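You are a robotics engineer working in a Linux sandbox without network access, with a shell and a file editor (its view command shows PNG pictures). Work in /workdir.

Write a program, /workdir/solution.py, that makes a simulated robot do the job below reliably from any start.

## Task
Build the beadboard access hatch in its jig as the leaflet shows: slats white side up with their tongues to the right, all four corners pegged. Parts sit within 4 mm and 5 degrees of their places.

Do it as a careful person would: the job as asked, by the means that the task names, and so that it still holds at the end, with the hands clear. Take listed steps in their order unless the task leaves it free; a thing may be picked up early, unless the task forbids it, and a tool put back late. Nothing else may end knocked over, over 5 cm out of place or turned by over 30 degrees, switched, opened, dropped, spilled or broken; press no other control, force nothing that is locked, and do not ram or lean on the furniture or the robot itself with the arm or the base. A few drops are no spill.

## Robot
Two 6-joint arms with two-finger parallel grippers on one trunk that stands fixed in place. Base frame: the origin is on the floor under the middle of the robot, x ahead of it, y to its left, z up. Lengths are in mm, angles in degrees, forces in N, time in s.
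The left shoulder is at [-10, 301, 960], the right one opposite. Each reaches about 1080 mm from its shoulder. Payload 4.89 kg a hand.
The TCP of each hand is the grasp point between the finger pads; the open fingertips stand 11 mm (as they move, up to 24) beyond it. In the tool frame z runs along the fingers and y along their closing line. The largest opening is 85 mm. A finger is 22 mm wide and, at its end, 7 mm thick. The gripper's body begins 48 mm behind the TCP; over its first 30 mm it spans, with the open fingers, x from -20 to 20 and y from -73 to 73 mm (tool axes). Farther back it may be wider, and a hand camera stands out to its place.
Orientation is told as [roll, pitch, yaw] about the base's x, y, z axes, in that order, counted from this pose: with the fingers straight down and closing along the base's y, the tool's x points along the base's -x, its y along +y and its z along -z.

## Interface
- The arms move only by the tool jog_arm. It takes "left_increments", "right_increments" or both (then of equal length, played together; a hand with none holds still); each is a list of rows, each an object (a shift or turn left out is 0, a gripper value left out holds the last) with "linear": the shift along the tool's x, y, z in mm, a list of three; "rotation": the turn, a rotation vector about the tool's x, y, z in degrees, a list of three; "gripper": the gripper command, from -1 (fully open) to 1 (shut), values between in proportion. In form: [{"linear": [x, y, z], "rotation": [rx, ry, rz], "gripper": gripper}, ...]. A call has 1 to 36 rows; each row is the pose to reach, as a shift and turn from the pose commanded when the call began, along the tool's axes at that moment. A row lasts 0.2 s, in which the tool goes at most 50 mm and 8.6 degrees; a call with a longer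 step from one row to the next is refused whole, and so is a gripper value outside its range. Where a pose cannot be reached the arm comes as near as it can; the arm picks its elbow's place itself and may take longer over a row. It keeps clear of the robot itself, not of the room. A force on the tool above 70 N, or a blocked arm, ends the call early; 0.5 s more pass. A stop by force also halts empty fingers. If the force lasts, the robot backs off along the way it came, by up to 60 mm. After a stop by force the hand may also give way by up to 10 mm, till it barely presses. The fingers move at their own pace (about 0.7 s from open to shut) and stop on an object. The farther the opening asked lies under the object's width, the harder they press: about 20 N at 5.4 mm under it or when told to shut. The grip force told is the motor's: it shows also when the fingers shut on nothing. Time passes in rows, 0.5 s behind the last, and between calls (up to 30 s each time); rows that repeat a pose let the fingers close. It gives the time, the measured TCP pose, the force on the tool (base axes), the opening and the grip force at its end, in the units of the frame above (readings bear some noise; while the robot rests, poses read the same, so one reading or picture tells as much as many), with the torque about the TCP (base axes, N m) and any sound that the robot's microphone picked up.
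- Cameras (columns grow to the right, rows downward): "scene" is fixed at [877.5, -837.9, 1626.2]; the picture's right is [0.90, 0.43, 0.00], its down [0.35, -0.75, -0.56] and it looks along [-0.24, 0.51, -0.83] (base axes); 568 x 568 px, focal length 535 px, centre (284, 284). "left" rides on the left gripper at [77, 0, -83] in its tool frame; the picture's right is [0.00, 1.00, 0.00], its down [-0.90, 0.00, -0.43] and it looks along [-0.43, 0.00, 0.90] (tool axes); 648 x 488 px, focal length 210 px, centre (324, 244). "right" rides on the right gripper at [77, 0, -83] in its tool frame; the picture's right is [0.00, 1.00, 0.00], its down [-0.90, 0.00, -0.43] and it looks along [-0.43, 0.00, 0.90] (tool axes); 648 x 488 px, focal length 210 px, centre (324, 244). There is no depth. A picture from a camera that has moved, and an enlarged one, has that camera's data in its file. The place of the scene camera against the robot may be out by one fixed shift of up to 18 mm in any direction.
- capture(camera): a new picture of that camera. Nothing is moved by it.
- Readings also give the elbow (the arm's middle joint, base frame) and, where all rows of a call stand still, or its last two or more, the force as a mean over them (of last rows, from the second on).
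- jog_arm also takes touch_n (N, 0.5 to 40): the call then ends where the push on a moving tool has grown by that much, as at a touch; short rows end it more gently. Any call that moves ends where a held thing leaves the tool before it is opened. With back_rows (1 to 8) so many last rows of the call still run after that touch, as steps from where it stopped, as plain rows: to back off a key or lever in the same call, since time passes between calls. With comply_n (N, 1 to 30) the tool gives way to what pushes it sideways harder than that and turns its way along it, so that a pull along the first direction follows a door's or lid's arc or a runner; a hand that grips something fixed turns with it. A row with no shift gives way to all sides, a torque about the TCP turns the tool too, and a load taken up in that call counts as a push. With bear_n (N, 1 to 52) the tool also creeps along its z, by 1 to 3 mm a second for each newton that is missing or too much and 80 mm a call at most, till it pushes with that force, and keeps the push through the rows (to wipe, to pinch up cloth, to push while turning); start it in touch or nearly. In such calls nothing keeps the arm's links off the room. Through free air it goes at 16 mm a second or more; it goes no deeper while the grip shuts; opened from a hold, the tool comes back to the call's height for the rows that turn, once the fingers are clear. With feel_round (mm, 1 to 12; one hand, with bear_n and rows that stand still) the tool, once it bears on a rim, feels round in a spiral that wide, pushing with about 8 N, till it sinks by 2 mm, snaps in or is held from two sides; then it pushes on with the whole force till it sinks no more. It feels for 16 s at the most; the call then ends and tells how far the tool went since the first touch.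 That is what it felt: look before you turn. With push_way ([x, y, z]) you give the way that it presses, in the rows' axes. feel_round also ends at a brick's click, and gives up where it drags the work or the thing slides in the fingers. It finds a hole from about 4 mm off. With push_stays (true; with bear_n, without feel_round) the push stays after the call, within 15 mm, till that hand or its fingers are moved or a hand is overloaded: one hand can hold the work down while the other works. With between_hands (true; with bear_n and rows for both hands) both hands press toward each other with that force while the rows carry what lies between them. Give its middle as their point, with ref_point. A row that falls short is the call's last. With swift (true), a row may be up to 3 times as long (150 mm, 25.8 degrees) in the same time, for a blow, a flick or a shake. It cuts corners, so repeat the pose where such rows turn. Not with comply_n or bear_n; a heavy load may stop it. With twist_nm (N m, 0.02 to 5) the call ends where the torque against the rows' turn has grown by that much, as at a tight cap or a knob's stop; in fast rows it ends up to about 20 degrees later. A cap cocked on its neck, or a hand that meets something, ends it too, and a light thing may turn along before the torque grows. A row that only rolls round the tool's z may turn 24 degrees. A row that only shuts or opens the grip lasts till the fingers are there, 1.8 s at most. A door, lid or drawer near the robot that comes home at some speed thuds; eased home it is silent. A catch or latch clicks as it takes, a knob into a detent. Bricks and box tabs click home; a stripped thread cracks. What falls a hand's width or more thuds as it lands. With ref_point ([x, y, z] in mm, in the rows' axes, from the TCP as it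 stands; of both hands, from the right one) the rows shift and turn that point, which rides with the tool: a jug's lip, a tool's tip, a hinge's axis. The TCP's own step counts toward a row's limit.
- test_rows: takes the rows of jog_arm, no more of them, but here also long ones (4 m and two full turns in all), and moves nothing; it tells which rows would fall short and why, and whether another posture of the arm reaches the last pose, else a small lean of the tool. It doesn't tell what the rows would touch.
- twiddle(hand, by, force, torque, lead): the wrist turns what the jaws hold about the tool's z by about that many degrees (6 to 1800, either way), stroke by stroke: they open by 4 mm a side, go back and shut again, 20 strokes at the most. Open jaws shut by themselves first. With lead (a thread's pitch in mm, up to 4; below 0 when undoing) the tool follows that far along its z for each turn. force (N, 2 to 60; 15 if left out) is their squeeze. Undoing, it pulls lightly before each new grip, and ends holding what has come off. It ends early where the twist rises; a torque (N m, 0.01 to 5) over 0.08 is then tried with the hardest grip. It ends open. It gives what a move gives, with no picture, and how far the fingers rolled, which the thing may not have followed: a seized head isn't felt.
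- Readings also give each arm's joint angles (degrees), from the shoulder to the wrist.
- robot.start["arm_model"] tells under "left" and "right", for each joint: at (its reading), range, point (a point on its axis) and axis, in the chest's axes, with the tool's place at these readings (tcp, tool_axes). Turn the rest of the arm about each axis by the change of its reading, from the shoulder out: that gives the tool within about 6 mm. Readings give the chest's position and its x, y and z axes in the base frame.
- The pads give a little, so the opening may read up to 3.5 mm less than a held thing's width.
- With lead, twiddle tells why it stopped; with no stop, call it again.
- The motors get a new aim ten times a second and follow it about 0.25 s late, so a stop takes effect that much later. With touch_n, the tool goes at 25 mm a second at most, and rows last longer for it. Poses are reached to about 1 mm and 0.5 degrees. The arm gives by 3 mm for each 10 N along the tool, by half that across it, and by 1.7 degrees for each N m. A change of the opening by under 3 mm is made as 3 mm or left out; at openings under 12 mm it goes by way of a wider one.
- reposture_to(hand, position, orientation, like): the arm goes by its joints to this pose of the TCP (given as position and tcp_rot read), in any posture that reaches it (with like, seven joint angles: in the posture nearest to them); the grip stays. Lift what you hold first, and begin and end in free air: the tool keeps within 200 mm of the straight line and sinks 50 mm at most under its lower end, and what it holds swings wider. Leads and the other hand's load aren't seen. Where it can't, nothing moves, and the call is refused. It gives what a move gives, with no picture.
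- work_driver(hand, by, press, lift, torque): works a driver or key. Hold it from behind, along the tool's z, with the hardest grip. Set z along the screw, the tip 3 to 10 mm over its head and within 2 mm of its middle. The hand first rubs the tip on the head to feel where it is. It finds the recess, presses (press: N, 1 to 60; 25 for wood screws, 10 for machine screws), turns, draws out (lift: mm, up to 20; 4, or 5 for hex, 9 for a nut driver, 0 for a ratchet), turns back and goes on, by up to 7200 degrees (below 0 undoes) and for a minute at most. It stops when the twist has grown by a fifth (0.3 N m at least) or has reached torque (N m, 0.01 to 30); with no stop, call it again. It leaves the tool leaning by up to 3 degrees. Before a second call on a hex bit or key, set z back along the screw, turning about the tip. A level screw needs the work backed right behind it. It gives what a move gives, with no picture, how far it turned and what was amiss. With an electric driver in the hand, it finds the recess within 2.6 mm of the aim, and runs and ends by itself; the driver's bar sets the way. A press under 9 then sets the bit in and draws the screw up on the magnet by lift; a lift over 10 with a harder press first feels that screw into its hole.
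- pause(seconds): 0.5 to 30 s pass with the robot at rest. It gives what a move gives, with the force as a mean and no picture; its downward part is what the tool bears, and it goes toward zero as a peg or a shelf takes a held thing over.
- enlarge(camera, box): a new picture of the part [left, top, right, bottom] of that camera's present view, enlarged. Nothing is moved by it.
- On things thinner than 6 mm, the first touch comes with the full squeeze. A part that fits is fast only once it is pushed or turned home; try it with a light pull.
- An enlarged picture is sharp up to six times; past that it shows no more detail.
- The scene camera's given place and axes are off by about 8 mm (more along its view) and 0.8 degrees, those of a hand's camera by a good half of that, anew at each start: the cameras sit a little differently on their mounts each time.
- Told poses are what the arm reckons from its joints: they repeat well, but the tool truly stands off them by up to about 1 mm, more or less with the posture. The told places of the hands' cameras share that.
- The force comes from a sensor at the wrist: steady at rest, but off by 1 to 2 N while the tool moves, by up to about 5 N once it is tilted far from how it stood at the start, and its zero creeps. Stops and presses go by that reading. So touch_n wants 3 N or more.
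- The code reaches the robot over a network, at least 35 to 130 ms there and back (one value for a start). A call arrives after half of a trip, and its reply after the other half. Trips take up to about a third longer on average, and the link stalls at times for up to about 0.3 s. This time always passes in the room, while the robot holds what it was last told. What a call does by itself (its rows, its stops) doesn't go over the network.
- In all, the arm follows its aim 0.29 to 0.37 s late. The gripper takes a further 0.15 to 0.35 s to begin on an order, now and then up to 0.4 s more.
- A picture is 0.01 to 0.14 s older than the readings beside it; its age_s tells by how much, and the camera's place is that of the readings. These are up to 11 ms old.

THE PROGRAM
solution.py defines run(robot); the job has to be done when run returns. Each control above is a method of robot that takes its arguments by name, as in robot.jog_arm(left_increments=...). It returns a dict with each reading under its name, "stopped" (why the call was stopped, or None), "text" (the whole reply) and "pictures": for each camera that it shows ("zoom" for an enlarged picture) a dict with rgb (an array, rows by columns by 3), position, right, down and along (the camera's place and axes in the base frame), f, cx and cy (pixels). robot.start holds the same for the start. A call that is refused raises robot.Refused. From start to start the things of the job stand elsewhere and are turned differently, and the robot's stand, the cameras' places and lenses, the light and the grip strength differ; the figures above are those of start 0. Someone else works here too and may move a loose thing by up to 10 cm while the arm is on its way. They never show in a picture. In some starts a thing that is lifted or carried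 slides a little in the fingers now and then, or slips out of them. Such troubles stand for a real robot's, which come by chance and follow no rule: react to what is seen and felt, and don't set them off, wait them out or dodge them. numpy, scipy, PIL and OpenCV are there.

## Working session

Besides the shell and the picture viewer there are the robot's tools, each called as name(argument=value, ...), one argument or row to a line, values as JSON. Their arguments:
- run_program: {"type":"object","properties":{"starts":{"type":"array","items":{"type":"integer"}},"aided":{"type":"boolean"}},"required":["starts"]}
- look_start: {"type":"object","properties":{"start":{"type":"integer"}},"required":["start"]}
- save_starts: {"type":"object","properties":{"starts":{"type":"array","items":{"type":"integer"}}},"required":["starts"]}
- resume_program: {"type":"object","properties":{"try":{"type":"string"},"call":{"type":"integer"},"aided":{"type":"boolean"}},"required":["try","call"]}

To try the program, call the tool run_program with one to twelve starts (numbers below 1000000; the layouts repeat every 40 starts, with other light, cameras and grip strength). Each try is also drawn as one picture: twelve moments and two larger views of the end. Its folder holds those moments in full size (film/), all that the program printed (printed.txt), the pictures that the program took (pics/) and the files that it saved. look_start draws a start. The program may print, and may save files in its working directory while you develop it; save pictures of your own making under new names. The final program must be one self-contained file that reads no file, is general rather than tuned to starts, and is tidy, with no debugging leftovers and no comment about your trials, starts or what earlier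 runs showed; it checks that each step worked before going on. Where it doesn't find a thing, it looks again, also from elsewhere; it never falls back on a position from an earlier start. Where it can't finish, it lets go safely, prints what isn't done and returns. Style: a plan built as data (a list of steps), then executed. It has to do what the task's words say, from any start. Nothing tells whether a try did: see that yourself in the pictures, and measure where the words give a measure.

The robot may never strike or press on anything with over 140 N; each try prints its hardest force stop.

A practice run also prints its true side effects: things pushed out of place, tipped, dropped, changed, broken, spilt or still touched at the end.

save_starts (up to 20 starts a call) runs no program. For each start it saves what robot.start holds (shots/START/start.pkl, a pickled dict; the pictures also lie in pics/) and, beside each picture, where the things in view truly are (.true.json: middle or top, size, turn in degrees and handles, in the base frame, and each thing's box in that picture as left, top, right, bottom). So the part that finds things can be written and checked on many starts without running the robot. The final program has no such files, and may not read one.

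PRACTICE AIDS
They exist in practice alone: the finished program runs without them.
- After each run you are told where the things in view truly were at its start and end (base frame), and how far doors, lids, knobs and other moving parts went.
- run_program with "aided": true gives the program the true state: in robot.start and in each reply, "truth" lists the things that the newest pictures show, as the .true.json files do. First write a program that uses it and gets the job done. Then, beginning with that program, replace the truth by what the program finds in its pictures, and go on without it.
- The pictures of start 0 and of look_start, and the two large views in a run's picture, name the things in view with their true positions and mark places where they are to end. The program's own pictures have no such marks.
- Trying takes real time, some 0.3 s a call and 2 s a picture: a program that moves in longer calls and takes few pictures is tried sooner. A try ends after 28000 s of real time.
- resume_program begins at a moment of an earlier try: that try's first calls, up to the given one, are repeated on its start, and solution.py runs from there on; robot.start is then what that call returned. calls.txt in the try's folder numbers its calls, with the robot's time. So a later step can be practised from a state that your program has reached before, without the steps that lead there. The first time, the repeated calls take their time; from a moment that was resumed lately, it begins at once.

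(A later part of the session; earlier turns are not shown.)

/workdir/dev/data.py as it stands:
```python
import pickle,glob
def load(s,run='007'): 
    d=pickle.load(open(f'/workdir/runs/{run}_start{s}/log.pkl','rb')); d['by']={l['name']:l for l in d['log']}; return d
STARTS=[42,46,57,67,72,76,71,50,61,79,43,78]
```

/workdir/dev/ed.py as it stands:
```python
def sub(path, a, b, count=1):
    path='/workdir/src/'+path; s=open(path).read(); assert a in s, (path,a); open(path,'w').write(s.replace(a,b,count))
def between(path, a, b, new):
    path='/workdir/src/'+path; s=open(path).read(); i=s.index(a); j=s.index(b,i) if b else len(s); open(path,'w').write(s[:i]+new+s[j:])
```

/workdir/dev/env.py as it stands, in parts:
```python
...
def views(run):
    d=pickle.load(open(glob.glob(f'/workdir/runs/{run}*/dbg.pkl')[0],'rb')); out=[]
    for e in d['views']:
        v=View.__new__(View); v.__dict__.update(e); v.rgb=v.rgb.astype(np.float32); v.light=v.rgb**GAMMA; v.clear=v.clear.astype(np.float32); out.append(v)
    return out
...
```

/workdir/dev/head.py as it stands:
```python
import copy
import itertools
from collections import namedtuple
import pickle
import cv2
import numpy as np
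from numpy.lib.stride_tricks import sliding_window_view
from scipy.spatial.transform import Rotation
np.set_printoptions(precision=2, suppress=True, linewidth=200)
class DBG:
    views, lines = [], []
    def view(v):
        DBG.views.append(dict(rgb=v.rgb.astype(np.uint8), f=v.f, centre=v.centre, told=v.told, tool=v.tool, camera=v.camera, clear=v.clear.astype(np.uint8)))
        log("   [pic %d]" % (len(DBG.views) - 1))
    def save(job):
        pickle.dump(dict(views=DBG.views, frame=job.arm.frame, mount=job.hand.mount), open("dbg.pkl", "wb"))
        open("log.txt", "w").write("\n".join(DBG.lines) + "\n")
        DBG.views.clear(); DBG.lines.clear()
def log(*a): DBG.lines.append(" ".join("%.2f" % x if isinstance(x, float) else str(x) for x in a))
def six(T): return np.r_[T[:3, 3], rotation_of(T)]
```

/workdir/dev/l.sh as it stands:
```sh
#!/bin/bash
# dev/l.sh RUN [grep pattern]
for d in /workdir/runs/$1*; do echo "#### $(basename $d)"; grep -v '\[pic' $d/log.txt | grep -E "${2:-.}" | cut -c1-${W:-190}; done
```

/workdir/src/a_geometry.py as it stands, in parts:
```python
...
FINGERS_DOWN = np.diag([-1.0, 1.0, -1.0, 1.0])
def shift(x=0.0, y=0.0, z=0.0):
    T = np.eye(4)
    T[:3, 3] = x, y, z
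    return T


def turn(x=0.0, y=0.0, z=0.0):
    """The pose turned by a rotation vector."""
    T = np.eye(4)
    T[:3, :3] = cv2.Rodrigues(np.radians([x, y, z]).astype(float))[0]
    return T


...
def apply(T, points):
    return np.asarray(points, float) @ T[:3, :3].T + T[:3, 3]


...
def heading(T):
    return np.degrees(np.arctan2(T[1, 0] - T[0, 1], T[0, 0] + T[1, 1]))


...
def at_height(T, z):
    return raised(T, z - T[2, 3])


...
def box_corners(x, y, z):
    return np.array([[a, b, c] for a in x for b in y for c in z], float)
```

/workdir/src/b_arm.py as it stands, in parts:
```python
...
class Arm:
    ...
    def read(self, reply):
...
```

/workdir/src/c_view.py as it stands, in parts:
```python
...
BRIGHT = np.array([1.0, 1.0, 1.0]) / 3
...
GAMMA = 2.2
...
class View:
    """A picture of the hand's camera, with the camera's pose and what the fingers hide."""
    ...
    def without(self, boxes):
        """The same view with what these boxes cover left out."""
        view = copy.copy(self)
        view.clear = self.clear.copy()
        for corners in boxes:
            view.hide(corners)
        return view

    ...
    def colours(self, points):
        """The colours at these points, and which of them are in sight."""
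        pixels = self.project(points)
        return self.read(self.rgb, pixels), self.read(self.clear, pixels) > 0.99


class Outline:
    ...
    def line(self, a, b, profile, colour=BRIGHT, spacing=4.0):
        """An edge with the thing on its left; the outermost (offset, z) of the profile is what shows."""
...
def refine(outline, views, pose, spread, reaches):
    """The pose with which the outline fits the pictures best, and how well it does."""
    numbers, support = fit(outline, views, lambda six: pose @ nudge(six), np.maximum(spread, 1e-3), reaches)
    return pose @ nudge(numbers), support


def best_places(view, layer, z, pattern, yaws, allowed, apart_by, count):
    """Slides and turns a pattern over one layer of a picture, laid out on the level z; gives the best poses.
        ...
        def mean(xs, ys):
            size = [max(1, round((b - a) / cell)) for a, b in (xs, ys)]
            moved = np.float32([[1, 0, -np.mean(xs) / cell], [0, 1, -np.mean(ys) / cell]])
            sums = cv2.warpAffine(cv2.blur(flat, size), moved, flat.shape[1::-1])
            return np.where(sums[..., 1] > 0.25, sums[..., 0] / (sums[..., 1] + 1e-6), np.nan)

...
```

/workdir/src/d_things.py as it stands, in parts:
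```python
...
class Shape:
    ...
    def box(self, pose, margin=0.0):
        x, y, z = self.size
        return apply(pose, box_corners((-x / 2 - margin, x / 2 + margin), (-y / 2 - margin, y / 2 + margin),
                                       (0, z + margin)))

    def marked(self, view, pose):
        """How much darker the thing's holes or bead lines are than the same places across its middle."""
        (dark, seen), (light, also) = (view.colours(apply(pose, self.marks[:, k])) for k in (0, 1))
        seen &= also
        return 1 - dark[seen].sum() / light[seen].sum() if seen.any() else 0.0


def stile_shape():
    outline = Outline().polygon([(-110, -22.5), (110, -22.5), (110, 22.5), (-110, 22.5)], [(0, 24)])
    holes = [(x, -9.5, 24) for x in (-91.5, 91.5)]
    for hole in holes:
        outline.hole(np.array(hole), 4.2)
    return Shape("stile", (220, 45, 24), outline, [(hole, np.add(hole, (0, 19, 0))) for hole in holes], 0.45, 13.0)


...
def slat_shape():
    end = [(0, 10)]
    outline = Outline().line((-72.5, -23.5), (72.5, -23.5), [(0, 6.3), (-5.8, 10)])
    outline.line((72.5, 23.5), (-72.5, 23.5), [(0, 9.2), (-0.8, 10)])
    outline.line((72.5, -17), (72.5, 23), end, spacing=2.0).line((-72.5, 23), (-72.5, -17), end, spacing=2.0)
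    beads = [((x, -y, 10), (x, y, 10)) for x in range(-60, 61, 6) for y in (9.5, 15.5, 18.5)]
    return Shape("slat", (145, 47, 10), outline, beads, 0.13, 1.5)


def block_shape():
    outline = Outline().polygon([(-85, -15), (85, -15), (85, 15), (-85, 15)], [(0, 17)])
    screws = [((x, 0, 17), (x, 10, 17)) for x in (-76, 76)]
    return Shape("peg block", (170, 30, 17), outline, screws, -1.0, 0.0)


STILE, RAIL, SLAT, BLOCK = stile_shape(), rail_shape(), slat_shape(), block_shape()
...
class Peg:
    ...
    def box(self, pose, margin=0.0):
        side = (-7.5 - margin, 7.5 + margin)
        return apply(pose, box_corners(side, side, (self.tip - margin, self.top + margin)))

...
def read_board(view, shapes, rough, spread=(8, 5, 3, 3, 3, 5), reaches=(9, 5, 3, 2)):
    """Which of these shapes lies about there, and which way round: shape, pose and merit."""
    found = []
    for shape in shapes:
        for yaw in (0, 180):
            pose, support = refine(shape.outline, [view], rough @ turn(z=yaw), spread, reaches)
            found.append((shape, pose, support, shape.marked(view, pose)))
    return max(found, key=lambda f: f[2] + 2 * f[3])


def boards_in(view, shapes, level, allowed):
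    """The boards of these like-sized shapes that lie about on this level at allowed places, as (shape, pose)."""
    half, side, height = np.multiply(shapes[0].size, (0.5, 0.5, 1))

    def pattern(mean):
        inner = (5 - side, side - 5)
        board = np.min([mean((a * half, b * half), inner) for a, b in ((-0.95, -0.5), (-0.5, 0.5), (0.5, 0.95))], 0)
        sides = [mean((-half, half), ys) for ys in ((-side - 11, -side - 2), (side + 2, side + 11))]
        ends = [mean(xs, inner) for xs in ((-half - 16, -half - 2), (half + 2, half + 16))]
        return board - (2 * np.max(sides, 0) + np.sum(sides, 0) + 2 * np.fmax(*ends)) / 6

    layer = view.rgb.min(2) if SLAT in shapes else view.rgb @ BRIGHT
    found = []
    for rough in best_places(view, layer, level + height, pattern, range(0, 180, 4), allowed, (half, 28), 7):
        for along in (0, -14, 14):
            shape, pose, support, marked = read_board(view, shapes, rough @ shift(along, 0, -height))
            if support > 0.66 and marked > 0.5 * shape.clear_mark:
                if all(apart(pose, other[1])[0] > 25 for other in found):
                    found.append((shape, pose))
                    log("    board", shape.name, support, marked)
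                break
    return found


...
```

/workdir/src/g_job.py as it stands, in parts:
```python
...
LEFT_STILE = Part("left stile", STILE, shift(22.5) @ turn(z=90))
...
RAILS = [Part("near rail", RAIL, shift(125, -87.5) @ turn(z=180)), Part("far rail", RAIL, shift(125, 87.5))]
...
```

View /tmp/m.png

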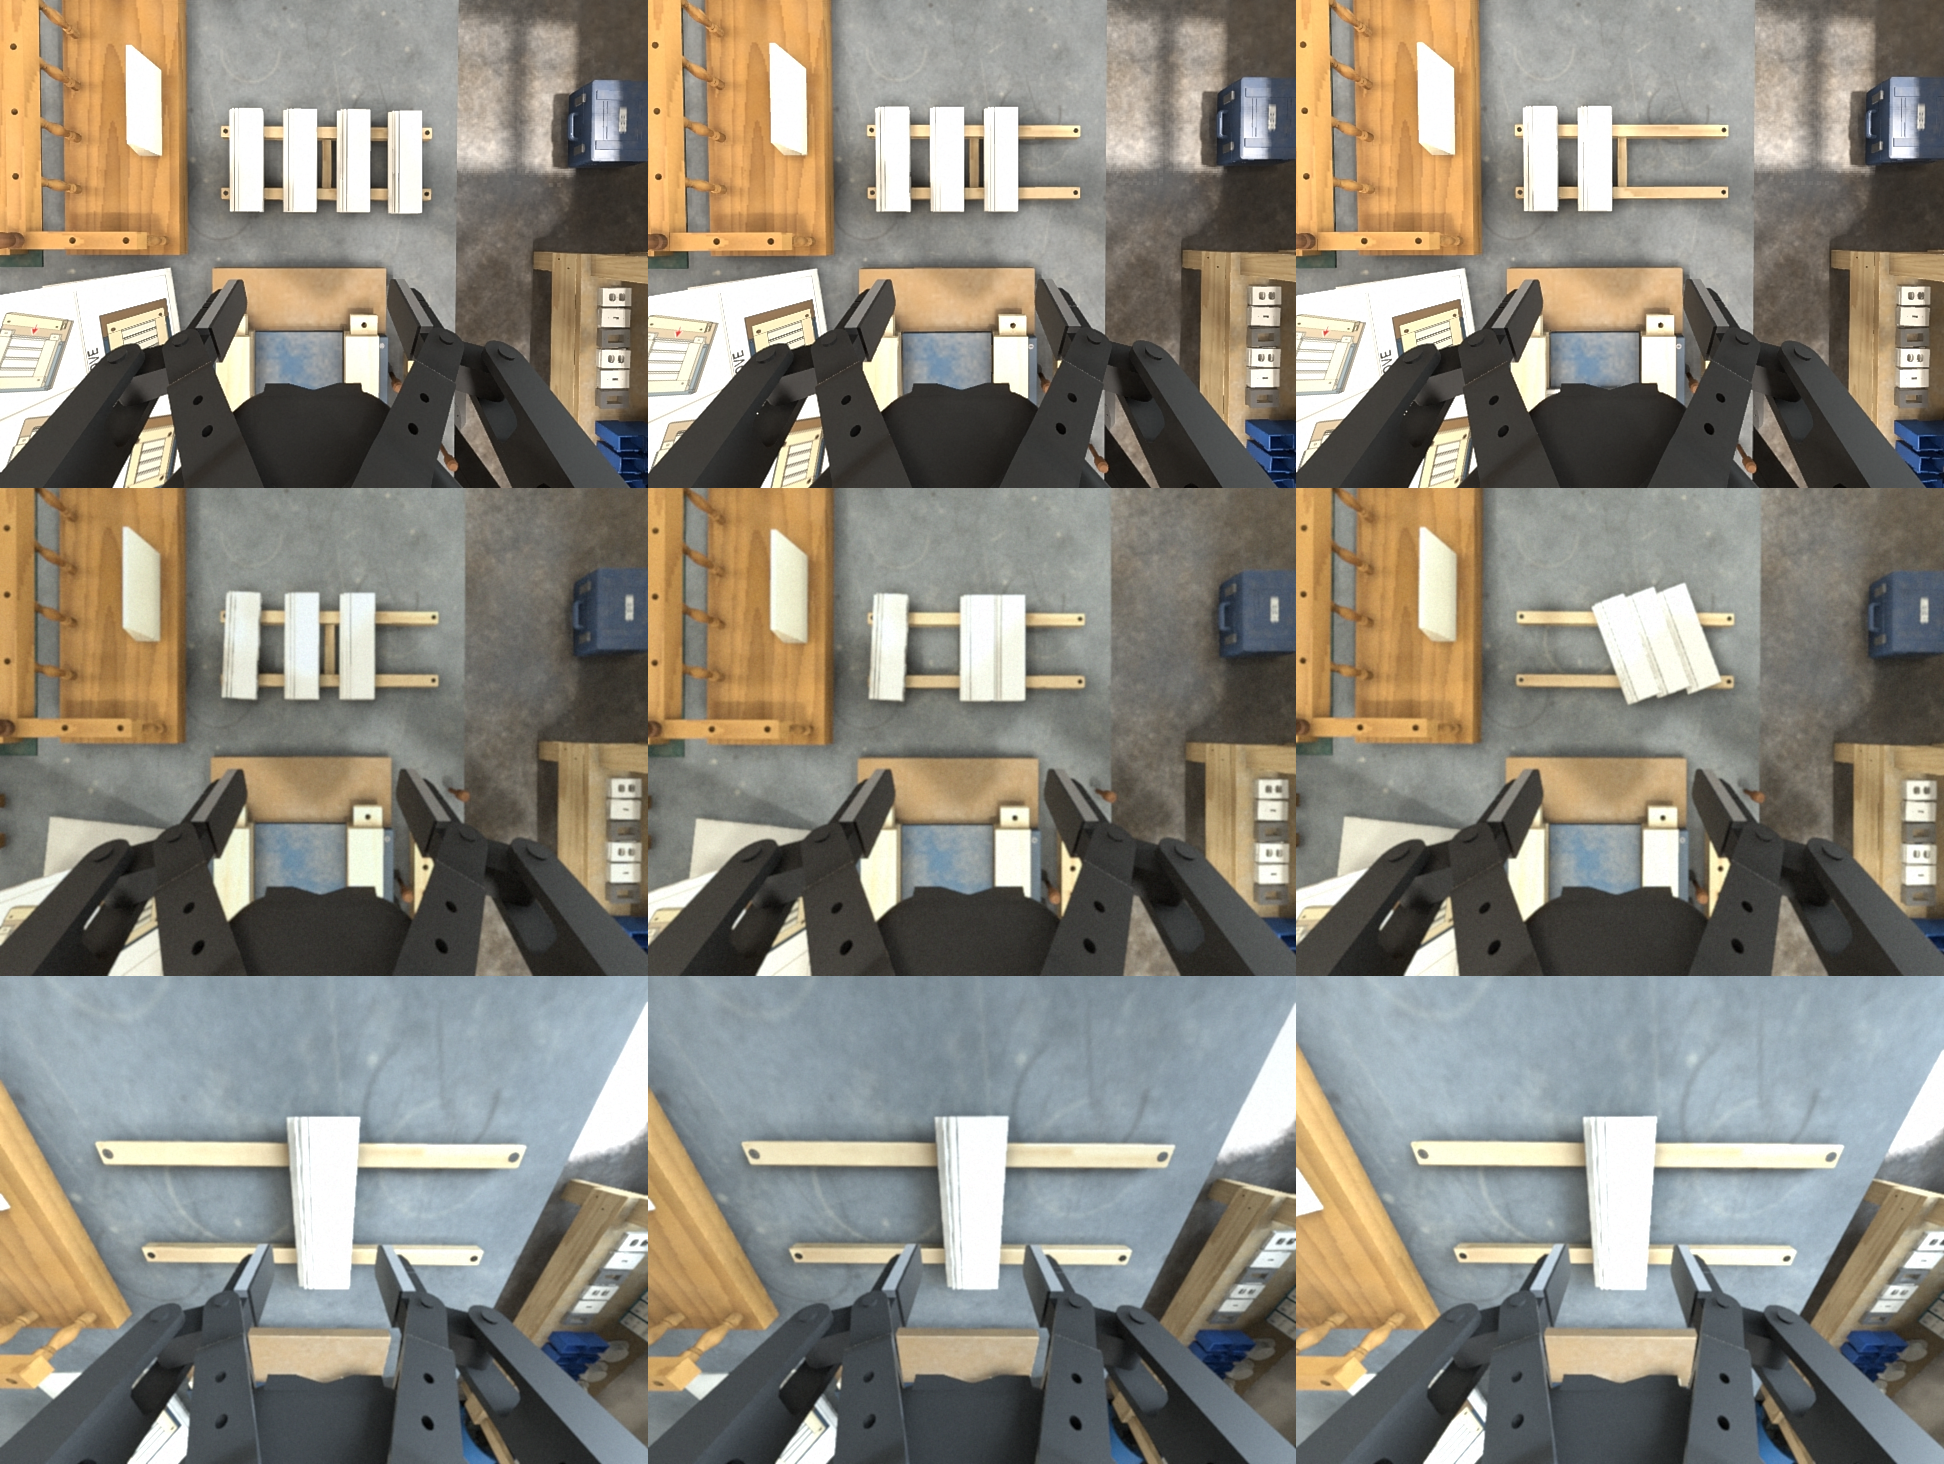

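```bash
cd /workdir/dev && cat > slatdata.py <<'E'
from env import *
import re,glob
def cases(kind='slat'):
    "survey and hover views with their logged results"
    out=[]
    for d in sorted(glob.glob('/workdir/runs/01[3-9]_start*')+glob.glob('/workdir/runs/02*_start*')):
        try: L=open(d+'/log.txt').read().splitlines()
        except: continue
        run=d.split('/')[-1]; pic=None; step=''
        for l in L:
            if l.startswith('=='): step=l
            m=re.match(r'\s+\[pic (\d+)\]',l)
            if m: pic=int(m.group(1))
            if ('slat' in step)==(kind=='slat') and 'peg' not in step:
                if l.startswith('  seen'): out.append((run,pic,'survey',step,l))
                if l.startswith('  hover'): out.append((run,pic,'hover',step,l))
    return out
_c={}
def view_of(run,pic):
    if run not in _c: _c.clear(); _c[run]=views(run+'/../'+run) if False else views_exact(run)
    return _c[run][pic]
def views_exact(run):
    d=pickle.load(open(f'/workdir/runs/{run}/dbg.pkl','rb')); out=[]
    for e in d['views']:
        v=View.__new__(View); v.__dict__.update(e); v.rgb=v.rgb.astype(np.float32); v.light=v.rgb**GAMMA; v.clear=v.clear.astype(np.float32); out.append(v)
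    return out
E
python3 - <<'E'
from slatdata import *
C=cases(); print(len(C))
rows=[]; seen=set()
img=np.full((900,1500,3),255,np.uint8); k=0
for run,pic,kind,step,l in C:
    if not run.startswith('015') or (run,kind) in seen: continue
    seen.add((run,kind))
    v=view_of(run,pic)
    if kind=='survey':
        poses=[refine(SLAT.outline,[v],shift(449,y,-2)@turn(z=180),(8,5,3,3,3,5),(9,5,3,2)) for y in (-155,-78,-1,76)]
    else:
        poses=[refine(SLAT.outline,[v],at_height(shift(*v.tool[:3,3]),-2)@turn(z=heading(v.tool@FINGERS_DOWN)),(8,5,5,6,6,5),(9,5,3,2))]
    ox,oy=(k%6)*250,(k//6)*225; k+=1
    for p,s in poses:
        if s<0.7: continue
        ys=np.arange(-30,30.1,0.5)
        pts=np.array([[(x,y,10) for x in range(-60,61,4)] for y in ys],float)
        c,ok=v.colours(apply(p,pts)); prof=c.mean((1,2))
        cv2.polylines(img,[np.c_[ox+125+ys*4,oy+220-prof*0.8].astype(np.int32)],False,(200,0,0),1,cv2.LINE_AA)
    for y in (-23.5,-17.7,0,23.5): cv2.line(img,(int(ox+125+y*4),oy+10),(int(ox+125+y*4),oy+220),(180,180,255),1)
    cv2.putText(img,run[9:]+' '+kind,(ox+60,oy+210),0,0.5,(0,0,0))
cv2.imwrite('/tmp/m.png',img)
E
```

```text
411
```

View /tmp/m.png

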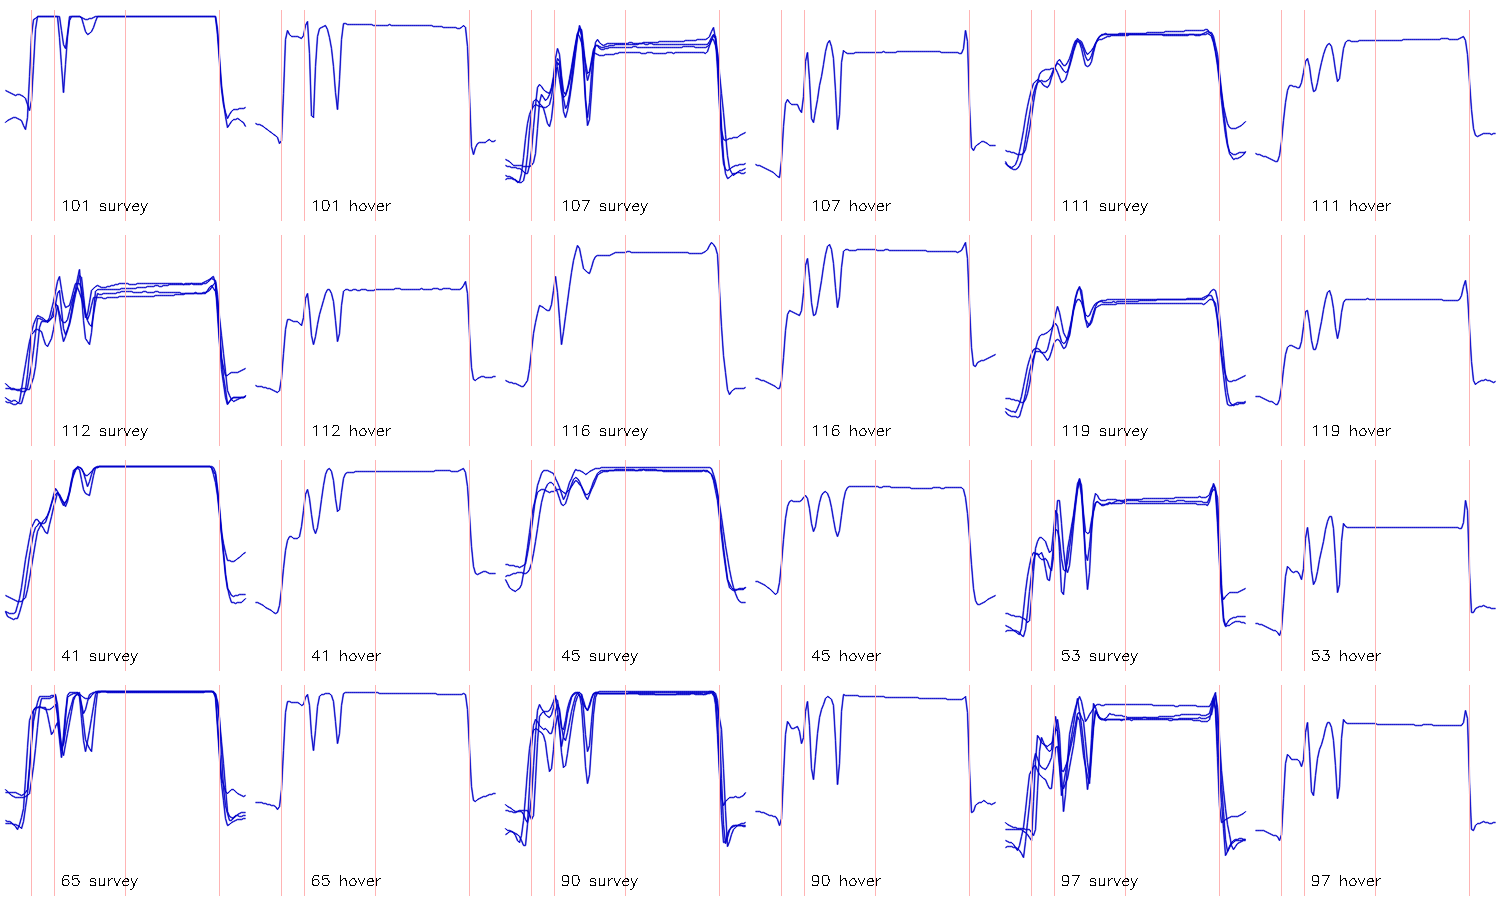

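```bash
cd /workdir && for s in 101 111 112; do echo "#### $s"; grep -v "\[pic\|    board" runs/015_start$s/log.txt | grep -B3 -A4 TROUBLE | cut -c1-190; done; W=120 dev/l.sh 015 "heads|felt \[|pressed [1-4]0" | grep -v "pressed 10.00 -[01]\.\|heads \[[^]]\{1,14\}\]"
```

```text
#### 101
== slide the near rail into the left stile
  seen -12.00 [('stile', -289.0, -100.0, -12.0, 174, 1), ('rail', -167.0, -18.0, -12.0, -175, 0), ('rail', -139.0, 68.0, -11.0, 178, 1)]
  hover stile [  0.34  -2.85  -0.25   0.84  -2.23 179.78] 0.41 0.085000575 z -12.1 slope 1.4 3.90 (180, 0, 9)
  TROUBLE the rail is not where it was seen [-167.04  -18.45   74.52] 57.20
  seen -12.00 [('stile', -289.0, -100.0, -12.0, 174, 1), ('rail', -235.0, -20.0, -12.0, -175, 0), ('rail', -138.0, 68.0, -11.0, 178, 1)]
  hover rail [ 0.89  0.6  -0.08 -0.17 -0.47  0.02] 0.97 0.78366804 z -12.4 slope 0.3 3.90 (180, 0, 9)
  grip 44.80 22.70 [-0.04  0.12  0.36] [-0.28 -0.62 -0.34 -0.    0.2   0.08]
  in hand [-0.24  0.5  -0.03 -0.27  0.26  0.01] 0.93 gap 44.80
--
  seen -2.00 [('slat', 387.0, 8.0, -1.0, -171, 0)]
  hover slat [-0.56 -0.39 -1.18  0.46  1.09 -0.18] 0.83 0.1905514 z -2.0 slope 1.1 3.90 (0, 0, 9)
  met 6.07 stopped in row 6 (right hand): the force on the tool changed by as much as was asked; the commanded pose now lies on the row's line, as far along as the tool got
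  TROUBLE the fingers met something beside the slat [387.79   8.84  27.32] 56.40
  seen -2.00 [('slat', 387.0, 8.0, -0.0, -171, 0), ('slat', 453.0, -25.0, -1.0, -171, 1)]
  drawing 20 0 40 -1.68 [-0.64  0.92 -0.6 ]
    pressed -1.78 [-1.2   0.35  2.8 ]
    drawn [ -0.57 -38.25  -1.88] [-0.72  2.97  3.7 ] None
#### 111
  peg read [ 163.79 -133.85   14.57] axis [0.03 0.01 1.  ] overlap 0.91
  grip plan 2.21 27 [ 163.79 -133.85   36.07    0.      0.     90.  ]
  grip 15.00 26.30 [-0.08 -0.64  0.12] [-0.09  0.53 -0.16  0.    0.1  -0.03]
  TROUBLE the hand was stopped on its way: stopped in row 8 (right hand): the held thing left the tool; the commanded pose is now the measured one [32.07 90.3  88.04] 0.00
  pegs [[62.0, 23.0, 32.0]]
  peg read [59.28 24.9  23.19] axis [-0.6   0.78  0.16] overlap 0.88
  grip plan -1.22 19 [ 52.98  33.07  42.   -49.6   24.39 119.75]
  rough plan 3.02 42.94 [59.28 19.11 42.19  0.    0.    0.  ]
#### 112
== peg the far right corner
  pegs [[14.0, -204.0, 8.0], [65.0, -172.0, 8.0], [59.0, -137.0, 8.0]]
  peg read [  68.95 -172.94   32.23] axis [ 0.17 -0.05 -0.98] overlap 0.56
  TROUBLE the peg is not where it was seen [  65.71 -171.54   66.  ] 60.50
  pegs [[15.0, -204.0, 8.0], [65.0, -172.0, 8.0], [60.0, -137.0, 8.0]]
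  peg read [  63.01 -139.56   14.91] axis [0.   0.03 1.  ] overlap 0.82
  grip plan 2.61 27 [  63.01 -139.56   36.41    0.      0.     90.  ]
  grip 14.70 22.30 [ 0.08 -0.06  0.63] [ 0.36  0.02 -0.19  0.1   0.    0.02]
#### 015_start101
  heads [ 0.01 -2.16 -1.05 -0.68  0.66 -0.7  -1.31  0.13]
#### 015_start107
  felt [  1.4    0.52 -14.4 ] [-1.05  0.77  5.94] stopped in row 2 (right hand): it sank and bears again, or is held fro
  heads [ 1.79 -0.32  1.1  -0.04  0.75  0.86 -0.18  0.64]
#### 015_start111
  heads [ 1.06 -1.26 -0.53 -1.05  0.33  0.47 -1.    0.28]
#### 015_start112
  heads [ 0.1  -1.54 -1.63 -0.58 -0.15 -0.28 -1.13 -0.39]
#### 015_start116
  heads [ 0.22 -1.07 -0.86 -0.55  0.61  0.37 -0.93  0.5 ]
#### 015_start119
  heads [ 0.69 -0.44 -0.5  -0.86  0.32  0.53 -1.34  0.07]
#### 015_start41
#### 015_start45
#### 015_start53
  heads [-0.37 -0.45 -1.65 -1.09 -0.59  0.15 -1.05 -0.04]
#### 015_start65
#### 015_start90
  heads [ 0.03 -0.66 -1.29 -0.77  0.31  0.64 -1.26  0.35]
#### 015_start97
  heads [ 0.45 -0.99 -0.61 -0.81  0.02 -0.09 -0.96  0.72]
```

```bash
cd /workdir/dev && python3 - <<'E'
from ed import *
between('d_things.py','    def marked(self','def stile_shape','''    def marked(self, view, pose, slack=0.0):
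        """How much darker the thing's holes or bead lines, sought within `slack`, are than the places opposite."""
        contrasts = [0.0]
        for aside in np.arange(-slack, slack + 0.1, 0.5):
            (dark, seen), (light, also) = (view.colours(apply(pose @ shift(y=aside), self.marks[:, k])) for k in (0, 1))
            if (seen & also).any():
                contrasts.append(1 - dark[seen & also].sum() / light[seen & also].sum())
        return max(contrasts)

    def brightness(self, view, pose, xs, ys, share=50):
        """A percentile of the brightness at a grid of places level with the thing's top; nan if none is in sight."""
        colours, seen = view.colours(apply(pose, box_corners(xs, ys, self.size[2:])))
        return np.percentile(colours[seen].mean(1), share) if seen.any() else np.nan

    def stands_out(self, view, pose):
        """How much brighter the thing's face is, nearly all over, than what lies beyond its darker long edge."""
        xs = np.linspace(-0.35, 0.35, 12) * self.size[0]
        beside = [self.brightness(view, pose, xs, (28 * side, 33 * side)) for side in (-1, 1)]
        return self.brightness(view, pose, xs, (-4, 4, 12), 15) / (np.fmin(*beside) + 1)


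''')
sub('d_things.py','''shape.marked(view, pose)))
    return max''','''shape.marked(view, pose, 2.0)))
    return max''')
E
python3 - <<'E'
from slatdata import *
import sys
C=[c for c in cases() if c[2]=='survey' and c[0][:3]=='015']
def boards_dbg(view, shapes, level, allowed):
    half, side, height = np.multiply(shapes[0].size, (0.5, 0.5, 1))
    def pattern(mean):
        inner = (5 - side, side - 5)
        board = np.min([mean((a * half, b * half), inner) for a, b in ((-0.95, -0.5), (-0.5, 0.5), (0.5, 0.95))], 0)
        sides = [mean((-half, half), ys) for ys in ((-side - 11, -side - 2), (side + 2, side + 11))]
        ends = [mean(xs, inner) for xs in ((-half - 16, -half - 2), (half + 2, half + 16))]
        return board - (2 * np.max(sides, 0) + np.sum(sides, 0) + 2 * np.fmax(*ends)) / 6
    layer = view.rgb.min(2) if SLAT in shapes else view.rgb @ BRIGHT
    out=[]
    for rough in best_places(view, layer, level + height, pattern, range(0, 180, 4), allowed, (half, 28), 7):
        r=[read_board(view, shapes, rough @ shift(along, 0, -height)) for along in (0,-14,14)]
        shape,pose,support,marked=next((x for x in r if x[2]>0.66),max(r,key=lambda x:x[2]))
        if support>0.45: out.append('(%d,%d,%d s%.2f m%.2f o%.2f)'%(*pose[:2,3],heading(pose),support,marked,shape.stands_out(view,pose)))
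    return out
for run,pic,kind,step,l in C:
    if run[9:] in ('41','45','65','101','116','111'):
        print(run[9:],pic,*boards_dbg(view_of(run,pic),[SLAT],-2,on_bench))
E
```

```text
101 23 (387,105,-170 s0.94 m0.15 o3.03) (357,-173,-168 s0.98 m0.07 o2.15) (448,-76,179 s0.95 m0.08 o1.90) (449,0,179 s0.97 m0.13 o1.67) (157,-90,179 s0.77 m0.07 o2.43) (501,-28,90 s0.46 m0.08 o0.86)
101 30 (388,106,-170 s0.99 m0.28 o3.68) (449,-76,179 s1.00 m0.11 o2.29) (449,0,179 s1.00 m0.11 o1.96) (156,-90,179 s0.79 m0.06 o2.81)
101 36 (387,106,-170 s0.99 m0.19 o3.22) (449,0,179 s1.00 m0.06 o1.77) (157,-90,-179 s0.78 m0.06 o2.37)
101 37 (387,8,-170 s0.82 m0.12 o1.97) (452,-24,-170 s0.80 m0.06 o1.87) (158,-90,-178 s0.74 m0.08 o2.20) (445,-143,-89 s0.46 m0.03 o1.30)
101 39 (387,8,-170 s0.81 m0.14 o2.09) (452,-24,-171 s0.81 m0.07 o1.97) (156,-89,179 s0.65 m0.07 o2.31)
101 40 (387,7,-170 s0.99 m0.15 o2.30) (451,-63,-171 s1.00 m0.09 o2.18) (155,-90,-179 s0.72 m0.07 o2.86)
101 46 (387,7,-170 s1.00 m0.14 o2.22)
111 20 (388,74,-170 s0.96 m0.18 o3.52) (448,-78,-178 s1.00 m0.18 o3.25) (448,-2,179 s1.00 m0.18 o2.99) (449,-155,179 s1.00 m0.21 o3.64) (156,-91,-179 s0.82 m0.04 o3.01)
111 27 (388,74,-170 s0.89 m0.18 o3.53) (449,-2,-179 s1.00 m0.15 o2.97) (448,-78,-178 s1.00 m0.18 o2.25) (157,-92,-179 s0.83 m0.04 o2.92)
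111 33 (388,74,-170 s0.94 m0.17 o3.46) (449,-2,-179 s1.00 m0.13 o2.88) (157,-92,-179 s0.82 m0.04 o2.72)
111 34 (388,74,-170 s0.95 m0.18 o3.03) (450,-61,179 s1.00 m0.18 o2.64) (158,-92,-179 s0.81 m0.04 o2.81)
111 40 (388,74,-170 s0.96 m0.17 o2.90) (157,-92,-179 s0.83 m0.03 o2.25)
111 41 (389,14,-171 s0.98 m0.19 o2.88) (158,-92,-179 s0.81 m0.05 o2.29)
116 22 (392,105,-174 s0.90 m0.20 o3.56) (388,-75,170 s0.99 m0.26 o3.42) (449,-1,-179 s1.00 m0.29 o3.33) (392,-173,-177 s0.96 m0.35 o3.93)
116 28 (392,104,-173 s0.73 m0.19 o3.50) (388,-75,170 s1.00 m0.23 o3.28) (449,-1,179 s1.00 m0.16 o2.99)
116 34 (392,105,-173 s0.82 m0.20 o3.59) (448,-1,179 s1.00 m0.17 o3.26) (418,-106,89 s0.47 m0.29 o1.32) (441,-105,-90 s0.62 m0.01 o1.58)
116 35 (392,105,-174 s0.84 m0.20 o3.47) (448,-101,179 s1.00 m0.27 o4.04)
116 41 (392,105,-174 s0.87 m0.21 o3.54) (158,-91,179 s0.68 m0.06 o2.73)
116 42 (392,-52,-176 s0.99 m0.25 o3.01) (158,-91,-179 s0.68 m0.10 o2.50)
41 21 (449,-76,179 s1.00 m0.15 o3.42) (449,0,-179 s1.00 m0.14 o3.08) (448,109,-179 s0.85 m0.15 o3.73) (449,-153,179 s1.00 m0.20 o4.08) (159,-90,-179 s0.74 m0.08 o3.03) (401,-58,-90 s0.54 m0.07 o1.64) (501,-49,90 s0.46 m0.07 o0.97)
41 24 (354,-140,162 s1.00 m0.08 o2.80) (449,-3,0 s0.98 m0.00 o3.35) (448,-79,-179 s0.93 m0.08 o2.02) (7,30,90 s0.75 m0.03 o1.92)
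41 30 (449,0,179 s1.00 m0.16 o3.10) (448,109,-178 s0.86 m0.16 o3.61) (449,-76,179 s1.00 m0.16 o2.30) (159,-89,-179 s0.74 m0.07 o3.16)
41 36 (448,109,-179 s0.88 m0.17 o3.77) (449,0,-179 s1.00 m0.18 o3.14) (159,-89,-179 s0.77 m0.08 o3.09) (418,-104,89 s0.47 m0.29 o1.40) (448,-104,90 s0.46 m0.15 o1.23)
41 37 (448,109,-179 s0.87 m0.14 o3.61) (448,-39,179 s1.00 m0.11 o2.92) (159,-90,-179 s0.79 m0.08 o2.96)
41 43 (448,109,-178 s0.80 m0.12 o3.51) (418,-104,89 s0.48 m0.28 o1.38)
41 44 (446,-49,-179 s1.00 m0.12 o3.23)
41 46 (447,-48,-179 s1.00 m0.17 o3.42)
41 48 (446,-34,-179 s1.00 m0.11 o3.07) (505,-83,90 s0.49 m0.27 o1.69)
41 50 (447,-34,-179 s1.00 m0.12 o3.09)
41 52 (446,-34,-179 s1.00 m0.10 o2.98)
41 53 (447,-36,-179 s0.79 m0.13 o2.61)
41 54 (446,-33,-179 s0.98 m0.19 o3.72) (413,-242,179 s0.47 m0.00 o1.44)
41 55 (-155,-110,179 s0.73 m0.05 o2.98) (-241,-109,-179 s0.82 m0.04 o2.73) (132,-91,0 s0.81 m0.01 o2.34) (112,-165,-179 s0.47 m0.69 o3.38) (159,93,-1 s0.54 m0.00 o3.26) (62,-91,0 s0.72 m0.02 o2.28)
41 57 (446,-34,-179 s1.00 m0.12 o3.10)
41 58 (447,-35,-179 s0.82 m0.17 o2.79)
41 59 (446,-33,-179 s0.96 m0.13 o3.31) (412,-241,179 s0.48 m0.00 o1.39)
41 60 (-154,-109,179 s0.73 m0.06 o2.96) (133,-91,0 s0.82 m0.01 o2.33) (-237,-109,179 s0.82 m0.04 o2.70) (113,-165,-179 s0.51 m0.70 o3.09) (132,94,0 s0.63 m0.00 o3.37) (62,-91,0 s0.72 m0.02 o2.28)
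45 21 (448,0,179 s1.00 m0.07 o2.05) (449,-77,179 s1.00 m0.12 o2.53) (383,-163,167 s1.00 m0.12 o2.86) (449,82,177 s0.96 m0.12 o2.78)
45 27 (449,-77,-179 s1.00 m0.06 o2.57) (449,-1,179 s1.00 m0.08 o2.16) (449,82,177 s0.98 m0.12 o2.94)
45 28 (449,82,177 s0.95 m0.11 o2.76) (449,-40,179 s0.96 m0.05 o1.87) (449,-83,-179 s0.68 m0.13 o2.42)
45 30 (449,82,177 s0.99 m0.09 o2.69) (449,-39,-179 s0.84 m0.06 o1.80) (449,-83,-179 s0.68 m0.08 o2.34) (158,-89,179 s0.78 m0.06 o1.91)
45 32 (449,82,177 s0.99 m0.10 o2.83) (449,-39,179 s0.88 m0.05 o1.83) (449,-83,-179 s0.68 m0.09 o2.35)
45 33 (447,-40,-159 s0.76 m0.06 o1.91) (463,-125,-158 s0.69 m0.10 o1.93)
45 35 (446,-39,-159 s0.74 m0.06 o1.93) (462,-124,-159 s0.70 m0.11 o1.92)
45 37 (446,-40,-159 s0.80 m0.08 o1.96) (462,-125,-159 s0.70 m0.12 o1.91)
45 39 (446,-39,-159 s0.84 m0.08 o1.93) (462,-124,-159 s0.70 m0.12 o1.96)
65 20 (449,-77,-179 s1.00 m0.22 o3.16) (449,74,-179 s0.98 m0.14 o2.69) (448,-1,-179 s1.00 m0.12 o2.26) (447,-151,-179 s1.00 m0.26 o3.31) (501,25,90 s0.46 m0.09 o0.94)
65 27 (448,-77,-179 s1.00 m0.12 o2.30) (448,-1,-179 s1.00 m0.03 o2.14) (449,75,-179 s0.94 m0.14 o2.49) (501,25,90 s0.47 m0.10 o1.04)
65 33 (448,-1,179 s0.98 m0.04 o2.12) (449,75,-179 s0.93 m0.11 o2.45) (400,26,-90 s0.46 m0.05 o1.50)
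65 34 (447,-93,-166 s0.95 m0.16 o2.76) (464,-134,-166 s0.69 m0.18 o2.06) (446,36,-89 s0.71 m0.09 o1.35)
65 35 (446,-93,-166 s0.96 m0.18 o2.82) (464,-133,-166 s0.69 m0.20 o2.07)
65 37 (447,-93,-166 s0.70 m0.11 o2.48) (464,-133,-166 s0.69 m0.10 o1.89) (444,36,-89 s0.66 m0.10 o1.37)
65 38 (446,-93,-166 s0.86 m0.13 o2.58) (464,-133,-166 s0.69 m0.14 o1.96) (446,27,-89 s0.73 m0.09 o1.34)
65 39 (446,-93,-166 s0.77 m0.13 o2.62) (464,-133,-166 s0.69 m0.15 o1.95)
65 41 (447,-93,-166 s0.82 m0.12 o2.56) (464,-134,-166 s0.69 m0.14 o2.00)
65 42 (446,-94,-166 s0.66 m0.11 o2.00) (463,-134,-166 s0.62 m0.04 o1.76) (444,18,-89 s0.56 m0.00 o1.21) (272,47,-89 s0.64 m0.01 o1.56)
```

```bash
cd /workdir/dev && python3 - <<'E'
from slatdata import *
C=[c for c in cases() if c[2]=='survey']
done=set()
def br(v,shape,pose):
    c,ok=v.colours(apply(pose,box_corners(np.linspace(-50,50,12),(-4,4,12),shape.size[2:])))
    if not ok.any(): return (np.nan,)*2
    c=np.median(c[ok],0); return c[2]/c[0],c.mean()
for run,pic,kind,step,l in C:
    if run in done or 'first' not in step and 'slat 1' not in step: continue
    done.add(run)
    v=view_of(run,pic)
    sl=eval(l[l.index('['):])
    a=[br(v,SLAT,shift(*s[1:4])@turn(z=s[4])) for s in sl]
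    print(run,'slat',np.round([x[0] for x in a],2),'%d'%a[0][1],'rail',np.round(br(v,RAIL,shift(125,-88)@turn(z=180)),2),np.round(br(v,RAIL,shift(125,88)),2))
E
```

```text
013_start42 slat [0.89 0.91 0.87 0.9 ] 197 rail [  0.7 179.3] [nan nan]
013_start46 slat [0.85 0.86 0.85 0.86] 209 rail [  0.68 176.61] [nan nan]
013_start55 slat [0.87 0.88 0.87 0.88] 148 rail [  0.71 152.12] [nan nan]
013_start57 slat [0.93 0.91 0.91 0.93] 200 rail [  0.74 181.9 ] [  0.73 174.52]
013_start67 slat [0.98 0.97 0.96 0.99] 207 rail [  0.79 179.14] [nan nan]
013_start72 slat [0.98 1.01 1.   1.02] 238 rail [  0.79 214.76] [nan nan]
014_start42 slat [0.89 0.91 0.9  0.88] 195 rail [  0.71 178.83] [nan nan]
014_start46 slat [0.87 0.86 0.85 0.86] 241 rail [  0.69 205.08] [nan nan]
014_start55 slat [0.88 0.87 0.88 0.88] 169 rail [  0.71 159.02] [nan nan]
014_start57 slat [0.91 0.93 0.91 0.93] 223 rail [  0.73 194.42] [nan nan]
014_start67 slat [0.98 0.97 0.97 0.99] 212 rail [  0.78 184.87] [nan nan]
014_start76 slat [0.95 0.95 0.97 0.96] 228 rail [  0.79 224.04] [nan nan]
015_start101 slat [1. 1. 1. 1.] 254 rail [  1.   254.89] [nan nan]
015_start107 slat [0.94 0.95 0.94 0.96] 219 rail [  0.76 188.18] [nan nan]
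015_start111 slat [0.91 0.94 0.93 0.95] 215 rail [  0.74 195.78] [  0.75 193.67]
015_start112 slat [0.89 0.92 0.9  0.93] 202 rail [  0.7  181.01] [nan nan]
015_start116 slat [1.01 1.02 1.01 1.03] 226 rail [  0.81 200.87] [nan nan]
015_start119 slat [0.89 0.88 0.87 0.89] 175 rail [  0.7  151.46] [nan nan]
015_start41 slat [1.   1.   1.01 1.  ] 254 rail [  0.88 243.94] [nan nan]
015_start45 slat [1.   0.95 0.94 0.96] 254 rail [  0.96 250.85] [nan nan]
015_start53 slat [1.05 1.02 1.03 1.06] 207 rail [  0.81 180.9 ] [nan nan]
015_start65 slat [1.   1.   1.   0.98] 254 rail [  0.96 251.47] [nan nan]
015_start90 slat [0.96 1.   0.96 0.97] 251 rail [  0.86 243.32] [nan nan]
015_start97 slat [0.89 0.91 0.89 0.89] 219 rail [  0.73 205.91] [nan nan]
```

```bash
cd /workdir/dev && python3 - <<'E'
from ed import *
sub('d_things.py','''            if support > 0.66 and marked > 0.5 * shape.clear_mark:
''','''            if support + min(marked / shape.clear_mark, 1.0) / 4 > 0.85 and shape.stands_out(view, pose) > 1.5:
''')
sub('d_things.py','shape.name, support, marked)','shape.name, support, marked, float(shape.stands_out(view, pose)))')
sub('d_things.py','beads, 0.13, 1.5','beads, 0.1, 1.5')
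sub('d_things.py','screws, -1.0, 0.0','screws, 0.3, 0.0')
E
cat > t_bars.py <<'E'
from slatdata import *
import sys
C=[c for c in cases('bar') if c[2]=='survey'][int(sys.argv[1])::2]
for run,pic,kind,step,l in C:
    v=view_of(run,pic); z=float(l.split()[1]); old=eval(l[l.index('['):])
    DBG.lines.clear()
    built=[(STILE,LEFT_STILE.pose)]*('lay' not in step)+[(RAIL,RAILS[0].pose)]*('far' in step or 'right' in step)+[(RAIL,RAILS[1].pose)]*('right' in step)
    new=boards_in(v.without(s.box(p,1.0) for s,p in built),[STILE,RAIL],z,on_bench)
    o=[float(x.split()[-1]) for x in DBG.lines]
    same=len(old)==len(new) and all(any(k.name==a[0] and np.hypot(*(p[:2,3]-a[1:3]))<4 for a in old) for k,p in new)
    print(run,pic,'%.2f'%min(o+[9]), '' if same else ('DIFF',[a[:3] for a in old],[(k.name,*p[:2,3].round().tolist()) for k,p in new],DBG.lines))
E
(python3 t_bars.py 0 > /tmp/a0 & python3 t_bars.py 1 > /tmp/a1; wait); cat /tmp/a0 /tmp/a1 | grep DIFF | cut -c1-420; cat /tmp/a0 /tmp/a1 | awk '{print $3}' | sort -n | head -12 | tr '\n' ' '; cat /tmp/a0 /tmp/a1 | wc -l; grep -h "board peg" ../runs/01[345]*/log.txt | tr '\n' ' ' | sed 's/    board peg block//g'
```

```text
1.61 1.72 1.74 1.76 1.78 1.80 1.80 1.85 1.89 1.91 1.91 1.91 104
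 0.84 0.69945455  0.97 0.7060102  1.00 0.6648908  1.00 0.7615672  0.80 0.7363122  0.92 0.5657903  1.00 0.61596775  1.00 0.7185664  0.99 0.65876424  0.97 0.7679478  0.75 0.71807855  1.00 0.7288338  0.76 0.7386931  0.99 0.00  1.00 0.71302694 
```

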